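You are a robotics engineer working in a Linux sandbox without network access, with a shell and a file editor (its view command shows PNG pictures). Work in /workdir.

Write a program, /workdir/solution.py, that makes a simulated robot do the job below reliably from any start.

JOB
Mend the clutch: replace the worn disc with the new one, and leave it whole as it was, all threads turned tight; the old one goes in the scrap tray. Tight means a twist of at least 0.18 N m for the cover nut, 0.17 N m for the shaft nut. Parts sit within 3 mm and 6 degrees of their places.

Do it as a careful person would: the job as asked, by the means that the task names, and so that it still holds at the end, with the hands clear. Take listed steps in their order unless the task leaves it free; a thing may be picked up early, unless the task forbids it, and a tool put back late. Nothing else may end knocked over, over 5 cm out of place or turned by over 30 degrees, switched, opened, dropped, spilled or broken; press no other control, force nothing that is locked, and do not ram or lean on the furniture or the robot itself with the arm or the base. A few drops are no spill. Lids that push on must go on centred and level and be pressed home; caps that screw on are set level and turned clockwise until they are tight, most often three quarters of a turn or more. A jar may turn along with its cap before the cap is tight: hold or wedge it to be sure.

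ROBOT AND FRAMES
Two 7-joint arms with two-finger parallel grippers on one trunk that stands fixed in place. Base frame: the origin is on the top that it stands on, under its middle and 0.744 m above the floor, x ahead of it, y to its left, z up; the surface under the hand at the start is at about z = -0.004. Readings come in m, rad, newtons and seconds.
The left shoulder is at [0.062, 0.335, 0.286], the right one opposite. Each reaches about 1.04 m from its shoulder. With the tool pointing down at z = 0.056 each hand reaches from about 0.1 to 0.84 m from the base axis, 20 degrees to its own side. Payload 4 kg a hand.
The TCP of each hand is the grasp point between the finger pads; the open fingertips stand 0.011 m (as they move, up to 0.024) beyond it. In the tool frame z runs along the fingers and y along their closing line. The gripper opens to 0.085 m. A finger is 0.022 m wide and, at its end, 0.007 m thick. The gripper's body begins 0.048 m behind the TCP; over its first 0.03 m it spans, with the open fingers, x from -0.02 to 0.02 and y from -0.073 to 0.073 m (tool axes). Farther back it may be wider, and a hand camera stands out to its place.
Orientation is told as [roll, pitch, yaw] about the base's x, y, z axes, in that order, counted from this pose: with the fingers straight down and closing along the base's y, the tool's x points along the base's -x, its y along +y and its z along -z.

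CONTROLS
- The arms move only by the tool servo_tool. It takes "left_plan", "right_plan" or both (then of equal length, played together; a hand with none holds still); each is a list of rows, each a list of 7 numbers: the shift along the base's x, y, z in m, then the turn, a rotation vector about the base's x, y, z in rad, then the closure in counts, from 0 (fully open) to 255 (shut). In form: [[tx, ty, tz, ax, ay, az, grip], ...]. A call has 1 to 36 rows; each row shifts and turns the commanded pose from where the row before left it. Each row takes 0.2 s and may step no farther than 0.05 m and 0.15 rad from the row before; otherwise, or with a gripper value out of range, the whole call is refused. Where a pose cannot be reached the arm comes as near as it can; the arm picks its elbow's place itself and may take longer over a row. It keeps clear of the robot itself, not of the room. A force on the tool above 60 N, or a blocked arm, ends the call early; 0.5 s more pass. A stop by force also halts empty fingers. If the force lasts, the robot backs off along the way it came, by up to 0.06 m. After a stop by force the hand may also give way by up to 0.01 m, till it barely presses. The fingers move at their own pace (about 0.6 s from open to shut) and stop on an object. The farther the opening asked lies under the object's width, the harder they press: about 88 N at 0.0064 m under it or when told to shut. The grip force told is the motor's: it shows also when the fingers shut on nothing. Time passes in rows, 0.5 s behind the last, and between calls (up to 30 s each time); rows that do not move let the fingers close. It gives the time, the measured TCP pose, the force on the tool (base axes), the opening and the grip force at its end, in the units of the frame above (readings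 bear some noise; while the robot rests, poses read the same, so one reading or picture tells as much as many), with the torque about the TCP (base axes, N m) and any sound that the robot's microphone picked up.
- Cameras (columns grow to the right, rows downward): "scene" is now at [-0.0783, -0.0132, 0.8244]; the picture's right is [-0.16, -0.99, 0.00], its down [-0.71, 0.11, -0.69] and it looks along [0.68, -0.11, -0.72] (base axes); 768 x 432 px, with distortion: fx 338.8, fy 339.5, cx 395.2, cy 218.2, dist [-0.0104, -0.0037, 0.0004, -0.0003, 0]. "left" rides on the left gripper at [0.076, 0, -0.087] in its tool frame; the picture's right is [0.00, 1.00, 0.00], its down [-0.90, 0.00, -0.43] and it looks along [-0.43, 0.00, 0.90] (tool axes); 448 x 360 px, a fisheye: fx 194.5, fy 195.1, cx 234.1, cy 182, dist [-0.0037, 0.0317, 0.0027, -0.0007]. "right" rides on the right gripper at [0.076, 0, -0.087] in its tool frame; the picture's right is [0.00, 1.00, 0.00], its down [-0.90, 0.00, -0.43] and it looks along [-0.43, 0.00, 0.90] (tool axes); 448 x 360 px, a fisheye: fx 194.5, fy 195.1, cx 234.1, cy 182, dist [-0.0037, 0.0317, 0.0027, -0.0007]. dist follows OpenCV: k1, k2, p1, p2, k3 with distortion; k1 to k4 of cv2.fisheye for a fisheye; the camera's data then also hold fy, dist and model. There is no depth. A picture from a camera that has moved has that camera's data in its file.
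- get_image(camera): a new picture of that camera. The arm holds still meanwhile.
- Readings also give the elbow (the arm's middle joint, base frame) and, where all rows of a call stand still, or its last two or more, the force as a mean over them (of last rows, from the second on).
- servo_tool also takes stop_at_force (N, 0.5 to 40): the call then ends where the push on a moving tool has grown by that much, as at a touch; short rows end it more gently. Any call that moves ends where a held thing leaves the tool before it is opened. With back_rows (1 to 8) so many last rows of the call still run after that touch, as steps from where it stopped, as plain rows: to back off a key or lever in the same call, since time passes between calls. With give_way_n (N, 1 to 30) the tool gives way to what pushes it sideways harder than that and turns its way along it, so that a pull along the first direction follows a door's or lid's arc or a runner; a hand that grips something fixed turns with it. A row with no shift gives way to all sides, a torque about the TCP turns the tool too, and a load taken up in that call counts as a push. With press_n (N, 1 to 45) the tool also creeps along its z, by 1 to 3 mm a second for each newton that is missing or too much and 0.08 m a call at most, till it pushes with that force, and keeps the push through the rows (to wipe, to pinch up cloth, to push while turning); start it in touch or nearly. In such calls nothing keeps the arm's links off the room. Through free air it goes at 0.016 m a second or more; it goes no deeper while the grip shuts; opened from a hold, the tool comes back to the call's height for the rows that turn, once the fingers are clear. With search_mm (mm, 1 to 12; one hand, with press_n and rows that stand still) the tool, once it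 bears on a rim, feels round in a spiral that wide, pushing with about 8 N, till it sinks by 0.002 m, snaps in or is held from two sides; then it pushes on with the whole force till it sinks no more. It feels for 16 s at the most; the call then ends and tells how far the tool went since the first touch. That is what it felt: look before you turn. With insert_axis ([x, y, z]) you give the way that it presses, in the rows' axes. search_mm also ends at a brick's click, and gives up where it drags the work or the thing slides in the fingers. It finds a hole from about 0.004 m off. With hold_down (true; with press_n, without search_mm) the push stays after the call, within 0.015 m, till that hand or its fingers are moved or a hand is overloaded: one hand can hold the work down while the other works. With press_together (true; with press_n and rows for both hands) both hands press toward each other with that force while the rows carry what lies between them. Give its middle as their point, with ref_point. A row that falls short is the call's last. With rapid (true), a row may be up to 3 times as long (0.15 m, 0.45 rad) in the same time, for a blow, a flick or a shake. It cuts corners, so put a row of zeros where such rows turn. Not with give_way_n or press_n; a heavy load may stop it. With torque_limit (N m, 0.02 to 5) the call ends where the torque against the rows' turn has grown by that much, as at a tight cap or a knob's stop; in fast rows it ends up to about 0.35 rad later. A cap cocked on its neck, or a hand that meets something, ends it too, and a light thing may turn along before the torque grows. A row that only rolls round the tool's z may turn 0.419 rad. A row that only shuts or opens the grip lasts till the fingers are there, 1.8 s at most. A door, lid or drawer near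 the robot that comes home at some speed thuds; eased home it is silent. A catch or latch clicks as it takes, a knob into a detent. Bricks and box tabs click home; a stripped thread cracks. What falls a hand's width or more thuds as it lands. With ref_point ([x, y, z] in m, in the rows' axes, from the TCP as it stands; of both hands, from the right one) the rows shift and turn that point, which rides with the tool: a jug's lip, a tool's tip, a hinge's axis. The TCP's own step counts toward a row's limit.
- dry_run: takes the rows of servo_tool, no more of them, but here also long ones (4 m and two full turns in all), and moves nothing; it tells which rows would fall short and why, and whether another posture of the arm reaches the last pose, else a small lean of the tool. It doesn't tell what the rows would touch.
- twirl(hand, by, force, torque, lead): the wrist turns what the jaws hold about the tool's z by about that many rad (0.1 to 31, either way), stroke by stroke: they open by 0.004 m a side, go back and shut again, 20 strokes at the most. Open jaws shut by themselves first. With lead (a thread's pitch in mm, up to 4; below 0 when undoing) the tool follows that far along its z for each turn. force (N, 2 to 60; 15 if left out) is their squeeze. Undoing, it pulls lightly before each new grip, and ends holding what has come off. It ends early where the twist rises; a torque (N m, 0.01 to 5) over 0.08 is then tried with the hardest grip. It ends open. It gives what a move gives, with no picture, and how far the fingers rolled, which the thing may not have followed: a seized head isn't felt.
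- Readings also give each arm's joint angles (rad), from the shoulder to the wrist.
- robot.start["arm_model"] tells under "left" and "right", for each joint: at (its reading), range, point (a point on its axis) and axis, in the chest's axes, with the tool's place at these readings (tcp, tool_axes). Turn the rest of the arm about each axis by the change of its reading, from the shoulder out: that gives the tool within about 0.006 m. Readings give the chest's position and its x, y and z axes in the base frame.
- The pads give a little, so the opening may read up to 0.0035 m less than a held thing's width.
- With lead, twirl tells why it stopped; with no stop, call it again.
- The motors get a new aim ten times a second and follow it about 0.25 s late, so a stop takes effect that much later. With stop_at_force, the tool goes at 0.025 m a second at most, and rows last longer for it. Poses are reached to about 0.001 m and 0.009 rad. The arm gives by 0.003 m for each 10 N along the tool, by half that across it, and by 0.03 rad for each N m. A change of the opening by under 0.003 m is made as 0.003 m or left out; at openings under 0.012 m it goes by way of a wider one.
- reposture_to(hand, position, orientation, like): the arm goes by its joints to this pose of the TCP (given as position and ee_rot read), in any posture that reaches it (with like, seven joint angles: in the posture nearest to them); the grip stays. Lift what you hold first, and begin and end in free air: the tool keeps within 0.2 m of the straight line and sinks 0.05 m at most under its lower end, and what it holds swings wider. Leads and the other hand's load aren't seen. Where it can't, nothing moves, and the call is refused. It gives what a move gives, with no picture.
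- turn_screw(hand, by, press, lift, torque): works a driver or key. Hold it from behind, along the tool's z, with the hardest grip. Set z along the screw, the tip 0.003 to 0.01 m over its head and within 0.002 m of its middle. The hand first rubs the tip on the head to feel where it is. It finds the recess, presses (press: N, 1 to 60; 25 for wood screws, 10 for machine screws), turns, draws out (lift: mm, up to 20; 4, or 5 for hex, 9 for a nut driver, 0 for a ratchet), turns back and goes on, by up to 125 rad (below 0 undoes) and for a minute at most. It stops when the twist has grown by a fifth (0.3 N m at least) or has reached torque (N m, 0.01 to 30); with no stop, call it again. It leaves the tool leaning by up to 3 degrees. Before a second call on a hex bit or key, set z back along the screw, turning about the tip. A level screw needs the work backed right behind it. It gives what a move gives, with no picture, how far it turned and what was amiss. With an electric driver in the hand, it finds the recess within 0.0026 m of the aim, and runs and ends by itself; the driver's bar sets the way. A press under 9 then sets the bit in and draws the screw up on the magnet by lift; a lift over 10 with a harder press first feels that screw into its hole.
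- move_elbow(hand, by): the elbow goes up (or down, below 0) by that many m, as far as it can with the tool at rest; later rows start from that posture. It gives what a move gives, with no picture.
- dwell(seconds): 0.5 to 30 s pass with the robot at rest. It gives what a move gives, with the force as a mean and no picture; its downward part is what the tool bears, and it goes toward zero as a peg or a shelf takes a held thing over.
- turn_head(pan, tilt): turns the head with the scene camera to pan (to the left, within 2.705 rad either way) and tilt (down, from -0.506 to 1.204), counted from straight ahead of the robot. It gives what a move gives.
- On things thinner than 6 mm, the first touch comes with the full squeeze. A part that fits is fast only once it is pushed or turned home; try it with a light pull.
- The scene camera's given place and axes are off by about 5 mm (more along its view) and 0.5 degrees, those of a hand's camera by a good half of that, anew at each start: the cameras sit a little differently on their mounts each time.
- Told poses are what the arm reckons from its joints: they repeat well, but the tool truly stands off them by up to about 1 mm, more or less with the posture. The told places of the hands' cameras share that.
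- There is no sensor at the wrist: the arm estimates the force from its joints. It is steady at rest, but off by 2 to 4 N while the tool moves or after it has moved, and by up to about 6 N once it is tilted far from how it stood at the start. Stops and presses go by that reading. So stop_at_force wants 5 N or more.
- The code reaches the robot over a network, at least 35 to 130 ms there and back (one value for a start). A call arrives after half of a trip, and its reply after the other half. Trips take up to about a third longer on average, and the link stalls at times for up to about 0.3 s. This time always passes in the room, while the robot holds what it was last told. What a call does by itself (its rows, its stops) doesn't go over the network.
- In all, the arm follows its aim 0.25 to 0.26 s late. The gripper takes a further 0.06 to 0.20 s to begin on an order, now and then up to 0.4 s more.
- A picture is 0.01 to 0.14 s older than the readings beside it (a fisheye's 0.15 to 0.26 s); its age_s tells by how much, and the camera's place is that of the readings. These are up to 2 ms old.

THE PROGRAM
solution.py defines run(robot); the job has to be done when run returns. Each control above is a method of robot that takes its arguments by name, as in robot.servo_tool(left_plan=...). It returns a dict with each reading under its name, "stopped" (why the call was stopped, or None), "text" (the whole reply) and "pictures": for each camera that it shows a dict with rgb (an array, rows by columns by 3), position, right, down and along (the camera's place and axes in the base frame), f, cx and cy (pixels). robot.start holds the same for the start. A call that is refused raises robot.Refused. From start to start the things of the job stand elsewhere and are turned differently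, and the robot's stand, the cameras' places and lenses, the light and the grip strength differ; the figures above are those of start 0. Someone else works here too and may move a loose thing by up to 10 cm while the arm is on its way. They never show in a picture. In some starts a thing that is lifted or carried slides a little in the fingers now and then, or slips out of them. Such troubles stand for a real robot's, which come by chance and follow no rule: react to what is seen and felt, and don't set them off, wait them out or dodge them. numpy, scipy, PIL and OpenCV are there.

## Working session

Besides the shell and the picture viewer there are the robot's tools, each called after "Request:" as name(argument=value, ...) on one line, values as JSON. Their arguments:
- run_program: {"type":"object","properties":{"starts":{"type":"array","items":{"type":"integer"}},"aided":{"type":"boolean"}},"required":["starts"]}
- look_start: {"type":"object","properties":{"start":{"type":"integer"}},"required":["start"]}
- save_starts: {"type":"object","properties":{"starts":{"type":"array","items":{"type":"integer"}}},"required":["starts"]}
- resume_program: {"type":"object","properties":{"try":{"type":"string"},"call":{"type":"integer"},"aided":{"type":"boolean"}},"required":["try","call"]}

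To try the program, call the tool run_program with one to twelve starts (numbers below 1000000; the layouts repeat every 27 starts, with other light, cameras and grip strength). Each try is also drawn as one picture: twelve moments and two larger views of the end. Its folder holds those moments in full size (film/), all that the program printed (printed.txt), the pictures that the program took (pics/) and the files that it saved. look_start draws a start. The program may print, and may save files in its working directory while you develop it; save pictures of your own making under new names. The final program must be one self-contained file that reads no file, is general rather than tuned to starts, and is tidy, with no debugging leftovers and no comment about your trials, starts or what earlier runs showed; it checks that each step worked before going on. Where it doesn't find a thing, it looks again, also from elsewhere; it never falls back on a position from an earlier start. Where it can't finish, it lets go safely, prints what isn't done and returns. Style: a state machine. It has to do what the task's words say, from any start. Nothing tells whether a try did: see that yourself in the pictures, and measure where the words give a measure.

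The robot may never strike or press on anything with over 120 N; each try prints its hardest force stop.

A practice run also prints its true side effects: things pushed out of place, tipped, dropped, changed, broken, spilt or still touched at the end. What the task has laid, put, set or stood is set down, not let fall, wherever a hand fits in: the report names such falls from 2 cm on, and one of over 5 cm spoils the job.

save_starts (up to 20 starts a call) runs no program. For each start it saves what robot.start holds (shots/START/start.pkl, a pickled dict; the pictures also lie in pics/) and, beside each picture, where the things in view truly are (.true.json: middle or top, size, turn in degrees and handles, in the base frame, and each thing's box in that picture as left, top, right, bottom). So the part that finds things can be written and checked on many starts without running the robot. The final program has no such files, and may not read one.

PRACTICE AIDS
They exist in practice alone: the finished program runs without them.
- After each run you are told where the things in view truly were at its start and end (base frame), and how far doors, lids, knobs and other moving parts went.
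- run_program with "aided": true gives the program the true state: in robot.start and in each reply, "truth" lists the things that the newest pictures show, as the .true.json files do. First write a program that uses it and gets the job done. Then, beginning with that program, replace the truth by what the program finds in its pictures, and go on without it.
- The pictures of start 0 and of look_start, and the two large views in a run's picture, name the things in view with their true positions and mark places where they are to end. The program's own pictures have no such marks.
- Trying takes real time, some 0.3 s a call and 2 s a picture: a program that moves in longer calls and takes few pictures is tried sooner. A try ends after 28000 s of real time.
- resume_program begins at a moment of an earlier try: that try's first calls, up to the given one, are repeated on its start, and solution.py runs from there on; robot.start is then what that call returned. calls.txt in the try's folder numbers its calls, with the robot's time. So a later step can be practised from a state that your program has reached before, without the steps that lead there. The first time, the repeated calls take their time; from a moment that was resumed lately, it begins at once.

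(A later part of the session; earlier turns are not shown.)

```bash
cd /workdir && cat src/a_head.py src/b_vision.py src/c_room.py
```

```text
"""Mend the clutch: swap its worn disc for the new one and put it together again.

A state machine (class Job) surveys the bench, measures the clutch by sight and touch, takes it
apart, lays the worn disc in the scrap tray, fits the new one, builds the clutch up again and
turns its three nuts tight. Units are m, rad and N; places are in the robot's base frame.
"""
from dataclasses import dataclass, replace
from functools import partial

import cv2
import numpy as np
from scipy import ndimage
from scipy.optimize import least_squares
from scipy.spatial.transform import Rotation

UP = np.array([0.0, 0.0, 1.0])

# The robot.
SHOULDERS = {"left": np.array([0.062, 0.335, 0.286]), "right": np.array([0.062, -0.335, 0.286])}
UPPER_ARM, FOREARM, WRIST_TO_TCP = 0.4208, 0.3143, 0.3095
REACH = (0.255, 0.726)          # from the shoulder to the wrist
WRIST_BEND = 1.98               # greatest angle between forearm and tool
LONGEST_ROW = (0.049, 0.149)    # its shift and its turn
ROLL = 2.9                      # greatest roll of the tool, either way
FULL_OPEN, FINGER_WIDTH = 0.085, 0.022
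LIGHT, FIRM, HARD = 0.005, 0.008, 0.012         # how far under a part's width the fingers are told to shut
BODY = [(0.0, 0.0, 0.05, 1.0), (0.06, 0.33, 0.073, 0.35), (0.06, -0.33, 0.073, 0.35)]      # trunk and shoulders

# The clutch at its nominal size, heights above the bench; its true size is measured.
STUD_RADIUS, SHAFT_TOP, PULLEY_TOP, NUT_TOP, COVER_NUT_TOP = 0.080, 0.141, 0.128, 0.144, 0.0755
FOOTPRINT = np.array([(0.082, 0.072), (0.104, 0.01)])       # half sides of its plate and of its lugs
LEAN = 0.47                     # tilt of the tool that lets the shaft pass beside the palm
THREAD = 8 * 2 * np.pi          # no nut needs more turning than this
TIGHT, WELL_TIGHT = 0.18, 0.35  # the twist that the job asks, and the one aimed at, as the reading is coarse

# The bench.
CLUTTER_TOP = 0.28              # the bench is mapped up to this height
LOOKOUT = 0.36                  # height of a hand that looks for something
SAFE_HEIGHT = 0.42              # of a hand that passes over everything
GOOD_CLEARANCE = 0.03


class Trouble(Exception):
    """A step did not work."""


def unit(angle):
    """Level unit vectors at the given angles."""
    angle = np.asarray(angle, float)
    return np.stack([np.cos(angle), np.sin(angle), np.zeros_like(angle)], -1)


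def apart(a, b):
    """Level distance between points."""
    return np.linalg.norm(np.asarray(a)[..., :2] - np.asarray(b)[..., :2], axis=-1)


def box_gap(points, middle, yaw, half_sides):
    """Level distance from the edge of a rectangle, negative inside."""
    outside = abs((points - middle) @ Rotation.from_rotvec(yaw * UP).as_matrix())[..., :2] - half_sides
    return np.linalg.norm(np.maximum(outside, 0), axis=-1) + np.minimum(outside.max(-1), 0)


def column_gap(points, columns):
    """Distance from the nearest of some upright cylinders (x, y, radius, top), negative inside."""
    gap = np.inf
    for x, y, radius, top in columns:
        beside, above = apart(points, (x, y)) - radius, points[..., 2] - top
        outside = np.hypot(np.maximum(beside, 0), np.maximum(above, 0))
        gap = np.minimum(gap, outside + np.minimum(np.maximum(beside, above), 0))
    return gap


def level_grid(centre, half_x, half_y, step):
    """Points on a level rectangle around centre."""
    x, y = (np.arange(-round(h / step), round(h / step) + 1) * step for h in (half_x, half_y))
    return np.stack(np.meshgrid(x, y, [0.0], indexing="ij"), -1)[:, :, 0] + centre


def finger_tip(opening):
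    """How far the finger tips stand beyond the TCP."""
    return np.sqrt(0.0575 ** 2 - (0.037 - (FULL_OPEN - opening) / 2) ** 2) - 0.033


# ---------------------------------------------------------------------------------- pictures

BENCH_GRID = level_grid([0.5, 0.0, 0.0], 0.5, 0.8, 0.01)


class View:
    """One picture with its camera, and its colours told relative to the bench's green."""

    def __init__(self, picture):
        self.lens = picture
        self.mount(np.eye(3), np.zeros(6))
        rgb = picture["rgb"].astype(np.float32)
        self.sharp = np.log(cv2.GaussianBlur(rgb, (0, 0), 0.6) + 12)
        red, green, blue = np.moveaxis(np.log(cv2.GaussianBlur(rgb, (0, 0), 1.2) + 2), -1, 0)
        self.tone = np.dstack([red - green, blue - green, (red + green + blue) / 3])
        self.seen = np.ones(rgb.shape[:2], np.uint8)
        self.masks = {}

    def mount(self, tool, error):
        """Places the camera where it is told to be, but for a shift and a turn in the tool's axes."""
        told = np.array([self.lens["right"], self.lens["down"], self.lens["along"]], float)
        self.tool = tool
        self.origin = self.lens["position"] + tool @ error[:3]
        self.axes = told @ Rotation.from_rotvec(tool @ error[3:]).as_matrix().T

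    def project(self, points):
        x, y, z = np.moveaxis((points - self.origin) @ self.axes.T, -1, 0)
        lens, k = self.lens, self.lens["dist"]
        if lens["model"] == "fisheye":
            r = np.maximum(np.hypot(x, y), 1e-9)
            angle = np.minimum(np.arctan2(r, z), 1.6)
            gain = angle * np.polyval([*k[::-1], 1], angle ** 2) / r
        else:
            z = np.maximum(z, 0.5 * np.hypot(x, y) + 1e-9)
            gain = np.polyval([k[4], k[1], k[0], 1], (x * x + y * y) / (z * z)) / z
        return np.stack([lens["cx"] + lens["f"] * x * gain, lens["cy"] + lens["fy"] * y * gain], -1)

    def sample(self, image, points):
        """The image's values where the points appear; zero outside of it."""
        pixels = self.project(points).astype(np.float32).reshape(-1, points.shape[-2], 2)
        values = cv2.remap(image, pixels, None, cv2.INTER_LINEAR)
        return values.reshape(points.shape[:-1] + image.shape[2:])

    def hide_fingers(self, tcp, opening):
        """Leaves out what the camera's own gripper covers."""
        for side in (-1, 1):
            outline = [(opening / 2, finger_tip(opening)), (opening / 2 + 0.011, finger_tip(opening)),
                       (opening / 2 + 0.022, -0.015), (0.07, -0.055), (0.0, -0.055)]
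            corners = [(x, side * y, z) for x in (-0.014, 0.016) for y, z in outline]
            pixels = self.project(tcp + np.array(corners) @ self.tool.T).astype(np.int32)
            cv2.fillConvexPoly(self.seen, cv2.convexHull(pixels), 0)

    def name_colours(self, green):
        """Sorts the pixels by colour, given the tone that the bench has in this camera."""
        a, b, light = np.moveaxis(self.tone - green, -1, 0)
        lit = (self.tone[..., 2] > 2.6) & (self.seen > 0)
        sheen = 0.12 * np.clip(light, 0.0, 0.55) * (abs(a - b) < 0.06)      # the bench is paler where it shines
        bench = (a + b < 0.08 + 0.6 * sheen) & (a + b > -0.3) & (abs(a - b) < 0.14) & (light > -1.5) & (light < 1.0)
        strength, hue = np.hypot(a - 0.09, b - 0.1), np.degrees(np.arctan2(b - 0.1, a - 0.09))
        amber = (strength > 0.2) & (hue > -105) & (hue < -32) & ~bench
        masks = {"bench": bench,
                 "surely bench": bench & (cv2.GaussianBlur((a + b - 0.035 - sheen) * bench, (0, 0), 3) < 0),
                 "red": (strength > 0.3) & (hue > -32) & (hue < 35),
                 "amber": amber,
                 "yellow": amber & (hue < -55) & (light > -0.55),
                 "blue": (strength > 0.22) & (hue > 70) & (hue < 170),
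                 "grey": (strength < 0.35) & ~bench,
                 "black": (strength < 0.35) & ~bench & (light < -0.3),
                 "black or brass": ((strength < 0.35) & ~bench | amber) & (light < -0.3)}
        self.masks = {name: (mask & lit).astype(np.float32) for name, mask in masks.items()}

    def share(self, colour, middle, half_side):
        """How much of a small level square has a colour."""
        return self.sample(self.masks[colour], level_grid(middle, half_side, half_side, 0.001)).mean()

    def bare_bench(self, tape):
        """The pixels that show the bench or the tape on it."""
        taped = np.zeros_like(self.seen)
        for point, pixel in zip(tape, self.project(tape).round().astype(int).tolist()):
            cv2.circle(taped, pixel, int(0.012 * self.lens["f"] / np.linalg.norm(point - self.origin)) + 4, 1, -1)
        taped &= cv2.dilate(self.masks["amber"], np.ones((5, 5))) > 0
        return taped | (self.masks["surely bench"] > 0)

    def edge_strength(self, centres, circles):
        """How well circles (radius, height) around each centre lie on edges of the picture."""
        outward = unit(np.linspace(0, 2 * np.pi, 36, endpoint=False))
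        pixel = np.linalg.norm(centres.reshape(-1, 3)[0] - self.origin) / self.lens["f"]
        total = 0.0
        for radius, height in circles:
            inner, outer = (self.sample(self.sharp, centres[..., None, :] + height * UP + r * outward)
                            for r in (radius - 0.8 * pixel, radius + 0.8 * pixel))
            step = np.linalg.norm(outer - inner, axis=-1)
            total = total + (step / (step + 0.5)).mean(-1)
        return total / len(circles)

    def fit_circles(self, guess, circles, reach):
        """The centre within reach of guess, and as high, where the circles fit best."""
        for half, step in ((reach, 0.0008), (0.001, 0.0001)):
            centres = level_grid(guess, half, half, step).reshape(-1, 3)
            guess = centres[self.edge_strength(centres, circles).argmax()]
        return guess


def bench_tone(views):
    """The tone of the bench in one camera: the greenest of the colours that cover much of it."""
    tones = np.concatenate([view.sample(view.tone, BENCH_GRID).reshape(-1, 3) for view in views])
    tones = tones[tones[:, 2] > 3.4]
    counts, edges, _ = np.histogram2d(*tones[:, :2].T, bins=60, range=[(-0.6, 0.3)] * 2)
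    counts = ndimage.gaussian_filter(counts, 1)
    peaks = np.argwhere((counts == ndimage.maximum_filter(counts, 5)) & (counts > 0.2 * counts.max()))
    tone = edges[peaks[peaks.sum(1).argmin()]] + (edges[1] - edges[0]) / 2
    for _ in range(3):
        green = np.median(tones[apart(tones, tone) < 0.04], axis=0)
        tone = green[:2]
    return green


def ring_scores(views, rings, grid):
    """How well a pattern shows at each point of a level grid, in the two best views.

    The pattern is a list of rings (colour, weight, inner radius, outer radius, height).
    """
    step = apart(grid[0, 0], grid[0, 1])
    scores = np.zeros((len(views),) + grid.shape[:2], np.float32)
    for colour, weight, inner, outer, height in rings:
        radii = apart(level_grid(np.zeros(3), outer, outer, step), np.zeros(3))
        kernel = ((radii >= inner) & (radii <= outer)).astype(np.float32)
        for score, view in zip(scores, views):
            shown = view.sample(view.masks[colour], grid + height * UP)
            score += weight * cv2.filter2D(shown, -1, kernel / kernel.sum(), borderType=cv2.BORDER_CONSTANT)
    return np.sort(scores, axis=0)[-2:].mean(0)


def match_rings(views, rings, grid, handicap=0.0):
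    """Where on the grid a pattern shows best: (place, score)."""
    scores = ring_scores(views, rings, grid) - handicap
    return grid.reshape(-1, 3)[scores.argmax()], float(scores.max())


CLUTCH_RINGS = [("red", 0.7, 0.003, 0.012, 0.136), ("red", -1.0, 0.022, 0.04, 0.136),
                ("grey", 0.3, 0.03, 0.055, 0.06), ("amber", -0.5, 0.0, 0.045, 0.1),
                ("bench", -0.5, 0.0, 0.05, 0.06), ("bench", 0.3, 0.11, 0.14, 0.0)]
SHAFT_NUT_FACE, COVER_NUT_FACE = [(0.0153, 0.0), (0.0042, 0.0)], [(0.0124, 0.0), (0.003, 0.0)]
TRAY_RINGS = [("red", 1.0, 0.0, 0.066, 0.01), ("red", -1.0, 0.105, 0.125, 0.01)]


@dataclass
class Tray:
    """The scrap tray: a red square."""

    middle: np.ndarray
    side: float = 0.15
    yaw: float = 0.0

    def gap(self, points):
        return box_gap(points, self.middle, self.yaw, self.side / 2)


def tray_likeness(views, grid):
    return ring_scores(views, TRAY_RINGS, grid)


def fit_tray(view, guess, sides):
    """The tray near guess, if it shows. What is hidden counts neither way."""
    evidence, step = view.masks["red"] - view.masks["bench"], 0.002
    square = level_grid(np.zeros(3), 0.21, 0.21, step)
    area, tray = 0.0, Tray(guess)
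    for yaw in np.radians(np.arange(0, 90, 5)):
        grid = square @ Rotation.from_rotvec(yaw * UP).as_matrix().T + guess
        shown = view.sample(evidence, grid + 0.014 * UP)
        for side in sides:
            cells = int(side / step) | 1
            sums = cv2.boxFilter(shown, -1, (cells, cells), normalize=False, borderType=cv2.BORDER_CONSTANT)
            if sums.max() > area:
                area, tray = sums.max(), Tray(grid.reshape(-1, 3)[sums.argmax()], side, yaw)
    return tray if area * step ** 2 > 0.12 * tray.side ** 2 else None


def lies_in_tray(view, disc):
    """Whether there is red and no bench all around a disc."""
    around = disc.place + 0.01 * UP + (disc.radius + 0.009) * unit(np.radians(np.arange(0, 360, 5)))
    return view.sample(view.masks["red"], around).mean() > 0.4 and view.sample(view.masks["bench"], around).mean() < 0.1


def lies_flat(view, place, part):
    """Whether a small part at place lies on a face: one sees through a thin ring, and others look round."""
    if part.bore > 0.7 * part.radius:
        return view.share(part.colour, place + 0.5 * part.height * UP, 0.003) < 0.5
    return view.edge_strength(place[None], part.circles)[0] > 0.43


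def shows_sleeve(view, place, nut):
    """Whether the brass sleeve of the cover nut at place points up."""
    return view.share("amber", place + 0.8 * nut.height * UP, 0.006) > 0.25


def find_studs(views, axis):
    """The two cover nuts' tops, as first guesses, from views of the clutch around the shaft nut's top."""
    spokes = np.arange(0.88, 1.08, 0.01)[:, None, None] * unit(np.radians(np.arange(0, 180, 1.0)))
    sizes = np.linalg.norm(spokes, axis=-1, keepdims=True)
    pairs = axis + sizes * (COVER_NUT_TOP - NUT_TOP) * UP + STUD_RADIUS * np.stack([spokes, -spokes])
    score = sum(view.edge_strength(pairs, COVER_NUT_FACE) for view in views).sum(0)
    return pairs.reshape(2, -1, 3)[:, score.argmax()]


def adjust(views, points, faces, reach):
    """Fits points (tops of round faces) and the camera's error to views from one hand's camera.

    Returns the points, the error, and by how many pixels the middling sighting is still off.
    """
    pixels = np.array([[view.project(view.fit_circles(point, face, reach)) for point, face in zip(points, faces)]
                       for view in views])

    def misfit(unknowns):
        for view in views:
            view.mount(view.tool, unknowns[:6])
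        off = np.array([view.project(unknowns[6:].reshape(-1, 3)) for view in views]) - pixels
        return np.concatenate([off.ravel() / 0.4, unknowns[:3] / 0.004, unknowns[3:6] / 0.007])

    fit = least_squares(misfit, np.concatenate([np.zeros(6), np.ravel(points)]), loss="soft_l1", x_scale=0.001)
    return fit.x[6:].reshape(-1, 3), fit.x[:6], 0.4 * np.median(abs(misfit(fit.x)[:-6]))


def find_ears(view, place, cover):
    """The level direction in which the ears of the cover at place point."""
    angles = np.radians(np.arange(0, 180, 1.0))
    radii = np.linspace(cover.skirt + 0.005, cover.ears - 0.003, 6)
    points = place + SKIRT * UP + np.concatenate([radii, -radii])[:, None] * unit(angles)[:, None]
    return angles[ndimage.gaussian_filter1d(view.sample(view.masks["grey"], points).mean(1), 4, mode="wrap").argmax()]


def find_ear_holes(view, place, angle, size):
    """The direction of the line through the holes in the cover's ears, which is near angle."""
    a, b = (view.fit_circles(place + SKIRT * UP + way * STUD_RADIUS * size * unit(angle), [(0.0038 * size, 0.0)], 0.006)
            for way in (-1, 1))
    return angle + np.arcsin(np.cross(unit(angle), b - a)[2] / apart(a, b))


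# ---------------------------------------------------------------------------------- the bench

class Room:
    """What stands on the bench: all space through which no camera has seen the bench's green."""

    CELL = 0.01

    def __init__(self, views, known):
        """Known are the things (place, radius) that are kept track of by themselves."""
        self.floor = level_grid([0.5, 0.0, 0.0], 0.65, 0.95, self.CELL)
        heights = np.arange(0.0, CLUTTER_TOP + 0.001, self.CELL)
        solid = np.ones((len(heights),) + self.floor.shape[:2], bool)
        tape = self.find_tape(views)
        for view in views:
            margin = cv2.distanceTransform(view.bare_bench(tape), cv2.DIST_L2, 3)
            for layer, height in zip(solid, heights):
                points = self.floor + height * UP
                distance = np.linalg.norm(points - view.origin, axis=-1)
                layer &= (view.sample(margin, points) - 1) * distance / view.lens["f"] < 0.002 + 0.006 * distance

        green = ndimage.binary_opening(~solid[0], iterations=2)
        bench = np.zeros(green.shape, np.uint8)
        cv2.fillConvexPoly(bench, cv2.convexHull(cv2.findNonZero(green.astype(np.uint8))), 1)
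        bench = ndimage.binary_erosion(bench, iterations=2)
        clutter = np.all([apart(self.floor, place) > radius for place, radius in known], axis=0)
        footed = ndimage.binary_dilation(solid[:5].all(0) & bench & clutter, iterations=2)
        self.top = (solid * heights[:, None, None]).max(0) * (footed & clutter)
        layers = np.arange(0.0, CLUTTER_TOP + 0.15, self.CELL)[:, None, None]
        self.distance = ndimage.distance_transform_edt((layers > self.top) | (self.top == 0)) * self.CELL
        self.bare = ndimage.distance_transform_edt(~(solid[0] & clutter) & bench) * self.CELL

    def find_tape(self, views):
        """The points of the lines that are taped on the bench: amber, long, and green on both sides."""
        amber, green = (sum(view.sample(view.masks[colour], self.floor) for view in views)
                        for colour in ("amber", "surely bench"))
        narrow = ndimage.binary_closing(green > 0.5, np.ones((5, 5))) & (amber > 1.2 + 1.5 * green)
        strips, _ = ndimage.label(narrow, np.ones((3, 3)))
        long = [max(side.stop - side.start for side in box) > 24 for box in ndimage.find_objects(strips)]
        return self.floor[np.array([False, *long])[strips]]

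    def cells(self, points):
        return np.moveaxis((points - self.floor[0, 0]) / self.CELL, -1, 0)

    def gap(self, points):
        """The distance from each point to the nearest thing in the map."""
        x, y, z = self.cells(points)
        return ndimage.map_coordinates(self.distance, [z, x, y], order=1, mode="nearest")

    def clearance(self, arm, poses, columns=(), load=None):
        """The least gap between the arm at each pose and the map, the robot's body or the columns.

        It is -1 where a pose is out of reach. The load is given by its radius and its depth under the TCP.
        """
        centres, radii, reached = arm.balls(poses)
        if load:
            rim = np.vstack([share * load[0] * unit(np.arange(10) * np.pi / 5) for share in (0.4, 1)])
            centres = np.concatenate([centres, poses[..., None, :3] + rim - load[1] * UP], -2)
            radii = np.concatenate([radii, np.zeros(len(rim))])
        body = (column_gap(centres, BODY) - radii).min(-1)
        things = (np.minimum(self.gap(centres), column_gap(centres, columns)) - radii).min(-1)
        return np.where(reached & (body > 0), np.minimum(body, things), -1.0)

    def as_far_as_free(self, arm, start, end):
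        """The pose between start and end up to which the arm keeps clear of things."""
        poses = arm.drawn_in(np.linspace(start, end, 15)[3:])
        return poses[np.cumprod(self.clearance(arm, poses[1:]) > 0).sum()]

    def free_radius(self, points):
        """How far the bench is bare around each point."""
        return ndimage.map_coordinates(self.bare, self.cells(points[None])[:2], order=1)[0]
```

```bash
cd /workdir && cat src/d_arm.py src/e_parts.py
```

```text
# ---------------------------------------------------------------------------------- the arms
# A pose is [x, y, z, heading, tilt, roll] of the TCP: the fingers lean by tilt toward heading,
# and with no roll the hand's camera is on that side. More roll is counter-clockwise from above.

DOWN = np.diag([-1.0, 1.0, -1.0])
HAND_BALLS = np.array([(0, 0, -0.31, 0.048), (0, 0, -0.26, 0.042), (0, 0, -0.21, 0.04),
                       (0, 0, -0.16, 0.042), (0, 0, -0.11, 0.04), (0.076, 0, -0.087, 0.026),
                       (0, 0.045, -0.06, 0.028), (0, -0.045, -0.06, 0.028),
                       (0, 0.025, 0.0, 0.022), (0, -0.025, 0.0, 0.022)])


def tool_axes(poses):
    angles = np.stack([np.pi + poses[..., 5], -poses[..., 4], poses[..., 3]], -1)
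    turns = Rotation.from_euler("zyz", angles.reshape(-1, 3)).as_matrix()
    return (turns @ DOWN).reshape(poses.shape[:-1] + (3, 3))


def finger_line(poses):
    return unit(poses[..., 3]) * np.sin(poses[..., 4:5]) - UP * np.cos(poses[..., 4:5])


def changed(pose, rise=0.0, roll=0.0):
    return pose + np.array([0, 0, rise, 0, 0, roll])


def rolled(pose, roll):
    return changed(pose, roll=roll - pose[5])


class Slipped(Trouble):
    """What the hand held has left it."""


class Missing(Trouble):
    """A part is not where it was thought to be."""


class Arm:
    """One arm: its geometry, and its moves with checks on how they went."""

    def __init__(self, robot, side):
        self.robot, self.side, self.shoulder = robot, side, SHOULDERS[side]
        self.reply = robot.start
        self.aim, self.aim_axes = self.tcp, self.axes       # what the robot was last told
        self.pose = self.facing(self.tcp)
        self.opening = FULL_OPEN
        self.load = None                                    # width of what the fingers hold
        self.camera_error = np.zeros(6)                     # shift and turn, in the tool's axes

    def reading(self, name):
        return np.array(self.reply[f"{self.side}_{name}"], float)

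    @property
    def tcp(self):
        return self.reading("position")

    @property
    def axes(self):
        return Rotation.from_euler("xyz", self.reading("ee_rot")).as_matrix() @ DOWN

    def azimuth(self, points):
        line = np.asarray(points)[..., :3] - self.shoulder
        return np.arctan2(line[..., 1], line[..., 0])

    def facing(self, tcp, tilt=0.0):
        return np.array([*tcp, self.azimuth(tcp), tilt, 0.0])

    def viewpoint(self, place):
        """A pose above all clutter from which the hand's camera sees a place."""
        distance = max(apart(place, self.shoulder) - 0.08, 0.3)
        tcp = self.shoulder * [1, 1, 0] + distance * unit(self.azimuth(place)) + LOOKOUT * UP
        return self.drawn_in(self.facing(tcp, np.clip(distance - 0.15, 0.0, 0.6)))

    # Geometry, with the elbow up.

    def balls(self, poses):
        """Balls that enclose arm and hand (centres, radii), and whether each pose can be reached."""
        axes = tool_axes(poses)
        wrist = poses[..., :3] - WRIST_TO_TCP * axes[..., 2]
        span = np.linalg.norm(wrist - self.shoulder, axis=-1, keepdims=True)
        along = (wrist - self.shoulder) / span
        across = UP - along * along[..., 2:]
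        across /= np.linalg.norm(across, axis=-1, keepdims=True)
        foot = (UPPER_ARM ** 2 - FOREARM ** 2 + span ** 2) / (2 * span)
        elbow = self.shoulder + foot * along + np.sqrt(np.maximum(UPPER_ARM ** 2 - foot ** 2, 0)) * across
        straight = ((wrist - elbow) * axes[..., 2]).sum(-1) > FOREARM * np.cos(WRIST_BEND)
        ahead = abs(self.azimuth(wrist)) < 1.9
        reached = (span[..., 0] > REACH[0]) & (span[..., 0] < REACH[1] + 1e-4) & straight & ahead
        links = [self.shoulder + t * (elbow - self.shoulder) for t in (0.55, 0.7, 0.85, 1.0)]
        links += [elbow + t * (wrist - elbow) for t in np.arange(1, 8) / 8]
        hand = poses[..., None, :3] + HAND_BALLS[:, :3] @ np.swapaxes(axes, -1, -2)
        radii = np.concatenate([[0.048] * 4, np.linspace(0.047, 0.04, 7), HAND_BALLS[:, 3]])
        return np.concatenate([np.stack(links, -2), hand], -2), radii, reached

    def to_polar(self, pose):
        """The pose with x and y replaced by the wrist's distance and azimuth from the shoulder."""
        wrist = pose[..., :3] - WRIST_TO_TCP * finger_line(pose)
        return np.concatenate([np.stack([apart(wrist, self.shoulder), self.azimuth(wrist)], -1), pose[..., 2:]], -1)

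    def from_polar(self, polar):
        """The reverse of to_polar, with the hand drawn in where it would be out of reach."""
        hand = WRIST_TO_TCP * finger_line(polar)
        rise = polar[..., 2] - hand[..., 2] - self.shoulder[2]
        outward, down = (hand * unit(polar[..., 1])).sum(-1), -hand[..., 2]
        bend = np.arccos(np.maximum(np.cos(WRIST_BEND - 0.02) * WRIST_TO_TCP / np.hypot(outward, down), -1))
        slope = np.minimum(bend + np.arctan2(outward, down), np.pi) - np.pi / 2     # the forearm's steepest
        bent = FOREARM * np.cos(slope) + np.sqrt(np.maximum(UPPER_ARM ** 2 - (rise - FOREARM * np.sin(slope)) ** 2, 0))
        stretched = np.sqrt(np.maximum(REACH[1] ** 2 - rise ** 2, 0))
        radius = np.min([polar[..., 0], stretched, np.where(rise > REACH[1] * np.sin(slope), bent, np.inf)], axis=0)
        tcp = self.shoulder + radius[..., None] * unit(polar[..., 1]) + hand
        return np.concatenate([tcp[..., :2], polar[..., 2:]], -1)

    def drawn_in(self, pose):
        return self.from_polar(self.to_polar(pose))

    def legs(self, goal, height):
        """The way to goal by rising to height, swinging across and sinking, in runs of poses.

        A great change of tilt comes in short runs, as the elbow strays in it.
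        """
        start, end = self.to_polar(self.pose), self.to_polar(goal)
        corners = [start, changed(start, height - start[2]), changed(end, height - end[2]), end]
        legs = []
        for a, b in zip(corners, corners[1:]):
            for count in range(2, 200):
                leg = self.from_polar(np.linspace(a, b, count + 1))
                shift, turn = self.steps(leg[:, :3], tool_axes(leg))
                if (np.linalg.norm(shift, axis=1).max() < 0.04 and np.linalg.norm(turn, axis=1).max() < 0.13
                        and abs(a - b)[3:].max() < 0.2 * count):
                    break
            if abs(a - b).max() > 1e-4:
                legs += np.array_split(leg[1:], 4 if abs(a - b)[4] > 0.9 else 1)
        return legs

    @staticmethod
    def steps(places, axes):
        turns = axes[1:] @ np.swapaxes(axes[:-1], 1, 2)
        return np.diff(places, axis=0), Rotation.from_matrix(turns).as_rotvec()

    # Moves.

    def send(self, shifts, turns, way=None, **options):
        """Plays rows, which lead through the poses of way. Returns whether they were cut short."""
        closure = float(np.clip(255 * (1 - self.opening / FULL_OPEN), 0, 255))
        for first in range(0, len(shifts), 36):
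            rows = np.hstack([shifts, turns])[first:first + 36]
            plan = [[*map(float, row), closure] for row in rows]
            self.reply = self.robot.servo_tool(**{f"{self.side}_plan": plan}, **options)
            self.aim = self.aim + rows[:, :3].sum(0)
            for row in rows:
                self.aim_axes = Rotation.from_rotvec(row[3:]).as_matrix() @ self.aim_axes
            leaning = "leant on" in self.reply["text"] and rows[:, 2].sum() < 0
            short = bool(self.reply["stopped"]) or leaning or not self.arrives()
            if self.load and not self.holds(self.load):
                self.load = None
                self.take_stock(way)
                raise Slipped("it slipped out of the fingers")
            if short and "stop_at_force" in options:
                self.aim[2] = self.pose[2] = self.tcp[2]
            elif short or "press_n" in options:
                self.take_stock(way)
            if short:
                return True
        return False

    def arrives(self):
        """Whether the tool gets to its aim. A stretched arm is given time to stop swinging."""
        if np.linalg.norm(self.aim - self.tcp) > 0.008:
            self.reply = self.robot.dwell(seconds=1.5)
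        return np.linalg.norm(self.aim - self.tcp) <= 0.008 and abs(self.aim_axes - self.axes).max() < 0.25

    def take_stock(self, way=None):
        """After a stop the robot's aim is where the tool has got to, on its way."""
        self.aim, self.aim_axes = self.tcp, self.axes
        if way is not None:
            misfit = np.linalg.norm(way[:, :3] - self.tcp, axis=1) + abs(tool_axes(way) - self.axes).max((1, 2))
            self.pose = way[misfit.argmin()]
        turn = tool_axes(self.pose).T @ self.axes
        self.pose = changed(np.append(self.tcp, self.pose[3:]), roll=np.arctan2(-turn[1, 0], turn[0, 0]))

    def follow(self, poses):
        """Goes through poses in free air. The robot's aim drifts, so our note of it is drawn toward the tool."""
        steps = self.steps(np.vstack([self.aim, poses[:, :3]]), np.vstack([[self.aim_axes], tool_axes(poses)]))
        rows = (np.linalg.norm(steps, axis=-1).T / LONGEST_ROW).max(1).astype(int) + 1
        if self.send(*np.repeat(steps / rows[:, None], rows, axis=1), np.vstack([self.pose, poses])):
            raise Trouble(f"the {self.side} arm could not go on")
        self.pose = poses[-1].copy()
        shift, turn = self.steps(np.array([self.aim, self.tcp]), np.array([self.aim_axes, self.axes]))
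        self.aim = self.aim + shift[0] * [0.25, 0.25, 0.5]
        self.aim_axes = Rotation.from_rotvec(0.25 * turn[0]).as_matrix() @ self.aim_axes

    def line(self, pose, step=0.035):
        count = max(np.linalg.norm(pose[:3] - self.pose[:3]) / step, abs(pose - self.pose)[3:].sum() / 0.12)
        self.follow(np.linspace(self.pose, pose, int(count) + 2)[1:])

    def nudge(self, rise):
        """Pulls or pushes lightly, as the arm gives."""
        self.pose = changed(self.pose, rise)
        self.send([rise * UP], np.zeros((1, 3)))

    def creep(self, height, force=7.0):
        """Goes gently straight up or down to height. Returns whether it met something."""
        rise = height - self.pose[2]
        count = min(int(abs(rise) / 0.005) + 1, 36)
        self.pose = changed(self.pose, rise)
        return self.send(np.tile(UP * rise / count, (count, 1)), np.zeros((count, 3)), stop_at_force=force)

    def feel_for_hole(self):
        self.wait(rows=2, press_n=8, search_mm=4, insert_axis=[0, 0, -1])

    def roll(self, angle, rise=0.0, step=0.2):
        """Rolls an upright hand about its own axis, slowly enough for the wrist to do it alone."""
        count = int(abs(angle) / step) + 1
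        axis = np.tile(-self.aim_axes[:, 2] / count, (count, 1))
        self.pose = changed(self.pose, rise, angle)
        if self.send(axis * rise, axis * angle):
            raise Trouble(f"the {self.side} hand could not turn")

    def wait(self, rows=1, **options):
        return self.send(np.zeros((rows, 3)), np.zeros((rows, 3)), **options)

    def open(self, opening):
        self.load, self.opening = None, min(opening, FULL_OPEN)
        self.wait()

    def grip(self, width, squeeze):
        """Shuts on a thing of that width. The more squeeze, the harder."""
        self.opening = width - squeeze
        for _ in range(2):
            self.wait()
            if self.holds(width):
                return
        raise Missing("the fingers did not find it")

    def close_on(self, least):
        """Shuts on a thing that is at least so wide, and returns its width."""
        self.opening = least - LIGHT
        self.wait(rows=4)
        if self.reading("finger_force") < 5:
            raise Missing("the fingers did not find it")
        return float(self.reading("opening"))

    def holds(self, width):
        return self.reading("finger_force") > 5 and -0.0042 < self.reading("opening") - width < 0.004

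    def raise_elbow(self):
        """Puts the elbow back on top if it has drifted aside."""
        if np.linalg.norm(self.balls(self.pose)[0][3] - self.reading("elbow")) > 0.045:
            self.reply = self.robot.move_elbow(hand=self.side, by=0.2)

    @property
    def twisted(self):
        """Whether the upper arm or the forearm has turned round, which leaves the joints little play."""
        joints = abs(self.reading("joint angles"))
        return joints[2] > 1.3 or joints[4] > 2.1

    def rise(self):
        """Straight up above all clutter, from wherever the arm starts."""
        rise = max(SAFE_HEIGHT - self.tcp[2], 0.0)
        count = int(rise / 0.04) + 2
        self.send(np.tile(UP * rise / count, (count, 1)), np.zeros((count, 3)))

    def unfold(self, pose):
        """Goes through free air into the elbow-up posture at pose."""
        x, y, z = pose[:3] - WRIST_TO_TCP * finger_line(pose) - self.shoulder
        span = np.linalg.norm([x, y, z])
        elbow = np.arccos((span ** 2 - UPPER_ARM ** 2 - FOREARM ** 2) / (2 * UPPER_ARM * FOREARM))
        lift = np.arccos(z / span) - np.arctan2(FOREARM * np.sin(elbow), UPPER_ARM + FOREARM * np.cos(elbow))
        swing = np.arctan2(y, x) * (1 if self.side == "right" else -1)
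        joints = [swing, lift, 0, elbow, 0, np.pi - pose[4] - lift - elbow, 0]
        self.reply = self.robot.reposture_to(
            hand=self.side, position=pose[:3].tolist(), like=[float(q) for q in joints],
            orientation=Rotation.from_matrix(tool_axes(pose) @ DOWN).as_euler("xyz").tolist())
        self.take_stock(pose[None])

    def look(self):
        """A picture from the hand's camera, placed with what is known of the camera's error."""
        self.wait()
        view = View(self.robot.get_image(camera=self.side)["pictures"][self.side])
        view.mount(self.axes, self.camera_error)
        view.hide_fingers(self.tcp, self.reading("opening"))
        return view


# ---------------------------------------------------------------------------------- the parts

@dataclass(eq=False)
class Part:
    """A round part. Heights count from its foot, and a place is the middle of its foot."""

    name: str
    colour: str
    seat: float                 # height of its foot above the bench when it is fitted
    height: float
    width: float                # of its top, where the fingers take it
    bore: float                 # radius
    floor: float                # the fingers stay above this height
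    skirt: float = 0.0          # radius of its lower part, if that is not as wide as its top
    ears: float = 0.0           # how far ears stand out from its axis
    slack: float = 0.006        # it is in place when it has sunk to within this of its seat
    tilt: float = 0.0           # of the tool, to take it off or to fit it
    pitch: float = 0.0
    state: str = "fitted"       # or askew (on the clutch, but not right), started, held, loose, lost, found, scrapped
    troubled: bool = False      # whether a step with it has failed, so that it may lie any way
    tipped: bool = False        # whether it lies on its side
    home: np.ndarray = None
    place: np.ndarray = None
    last_seen: np.ndarray = None
    spot: np.ndarray = None     # room on the bench that is kept for it

    def scaled(self, size):
        lengths = ("seat", "height", "width", "bore", "floor", "skirt", "ears", "slack")
        return replace(self, **{name: size * getattr(self, name) for name in lengths})

    @property
    def radius(self):
        return max(self.width / 2, self.skirt)

    @property
    def extent(self):
        return max(self.radius, self.ears)

    @property
    def small(self):
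        return bool(self.radius < 0.02)

    @property
    def flared(self):
        return bool(self.skirt > self.width / 2)

    @property
    def on_its_head(self):
        return self.flared and self.pitch > 0

    def note_turned_over(self):
        self.width, self.skirt = 2 * self.skirt, self.width / 2

    @property
    def circles(self):
        """The round edges that show from above, as (radius, height)."""
        return [(self.width / 2, self.height), (self.bore, self.height)] + [(self.skirt, SKIRT)] * self.flared

    @property
    def face(self):
        """A ring that it covers, seen from any side: inner radius, outer radius and height."""
        if self.tipped:
            return 0.0, 0.3 * self.height, self.radius
        inner, height = (self.skirt / 2, SKIRT) if self.flared else (self.bore - 0.001, 0.7 * self.height)
        return inner, 0.9 * self.radius, height

    @property
    def rings(self):
        """The pattern that it makes on the bench, on the bench's tape or in the tray."""
        face, around = self.face, (self.radius + 0.007, self.radius + 0.016, self.face[2])
        sleeve_shows = self.colour == "black" and (self.tipped or self.on_its_head)
        rings = [("black or brass" if sleeve_shows else self.colour, 0.5, *face)]
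        for ground in {"bench", "red"} - {self.colour}:
            rings += [(ground, -1.0, *face), (ground, 0.7, *around)]
        if self.colour != "amber":
            rings += [("yellow", -0.5, *face), ("yellow", 0.6, *around)]
        elif not self.tipped:
            rings.append(("yellow", -0.6, 0.0, 0.5 * self.bore, self.height))
        return rings

    @property
    def attitudes(self):
        """The part as it may lie: on a face or, if it is small, on its side."""
        return [replace(self, tipped=False)] + [replace(self, tipped=True)] * self.small

    def grasp(self, places, headings, tilt):
        """The poses in which the fingers hold it at places."""
        poses = np.zeros(np.shape(headings) + (6,))
        poses[..., 3], poses[..., 4] = headings, tilt
        beyond = np.sign(tilt) * max(0.003, 0.0064 * abs(tilt))
        floor = self.radius - 0.01 if self.tipped else self.floor
        tips = places + UP * (floor + FINGER_WIDTH / 2 * abs(np.sin(tilt))) + beyond * unit(headings)
        poses[..., :3] = tips - finger_tip(self.width) * finger_line(poses)
        return poses


SKIRT = 0.006                   # thickness of the discs' flanges and of the cover's edge
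COVER_NUT = Part("cover nut", "black", 0.0545, 0.021, 0.026, 0.003, 0.0115, skirt=0.0074, slack=0.0085, pitch=0.001)
NEW_DISC = Part("new disc", "amber", 0.036, 0.022, 0.032, 0.008, 0.008, skirt=0.047, tilt=LEAN, state="loose")
STACK = [Part("shaft nut", "red", 0.128, 0.016, 0.032, 0.0043, 0.004, slack=0.0108, pitch=0.00125),
         Part("pulley", "black", 0.110, 0.018, 0.058, 0.008, 0.004, tilt=0.3),
         Part("spacer", "amber", 0.098, 0.012, 0.028, 0.008, 0.002, tilt=0.3),
         COVER_NUT, COVER_NUT,
         Part("cover", "grey", 0.048, 0.050, 0.0436, 0.008, 0.040, skirt=0.062, ears=0.091, slack=0.003),
         Part("spring", "blue", 0.058, 0.018, 0.026, 0.0102, 0.002, tilt=LEAN),
         replace(NEW_DISC, name="worn disc", colour="grey", state="fitted")]
```

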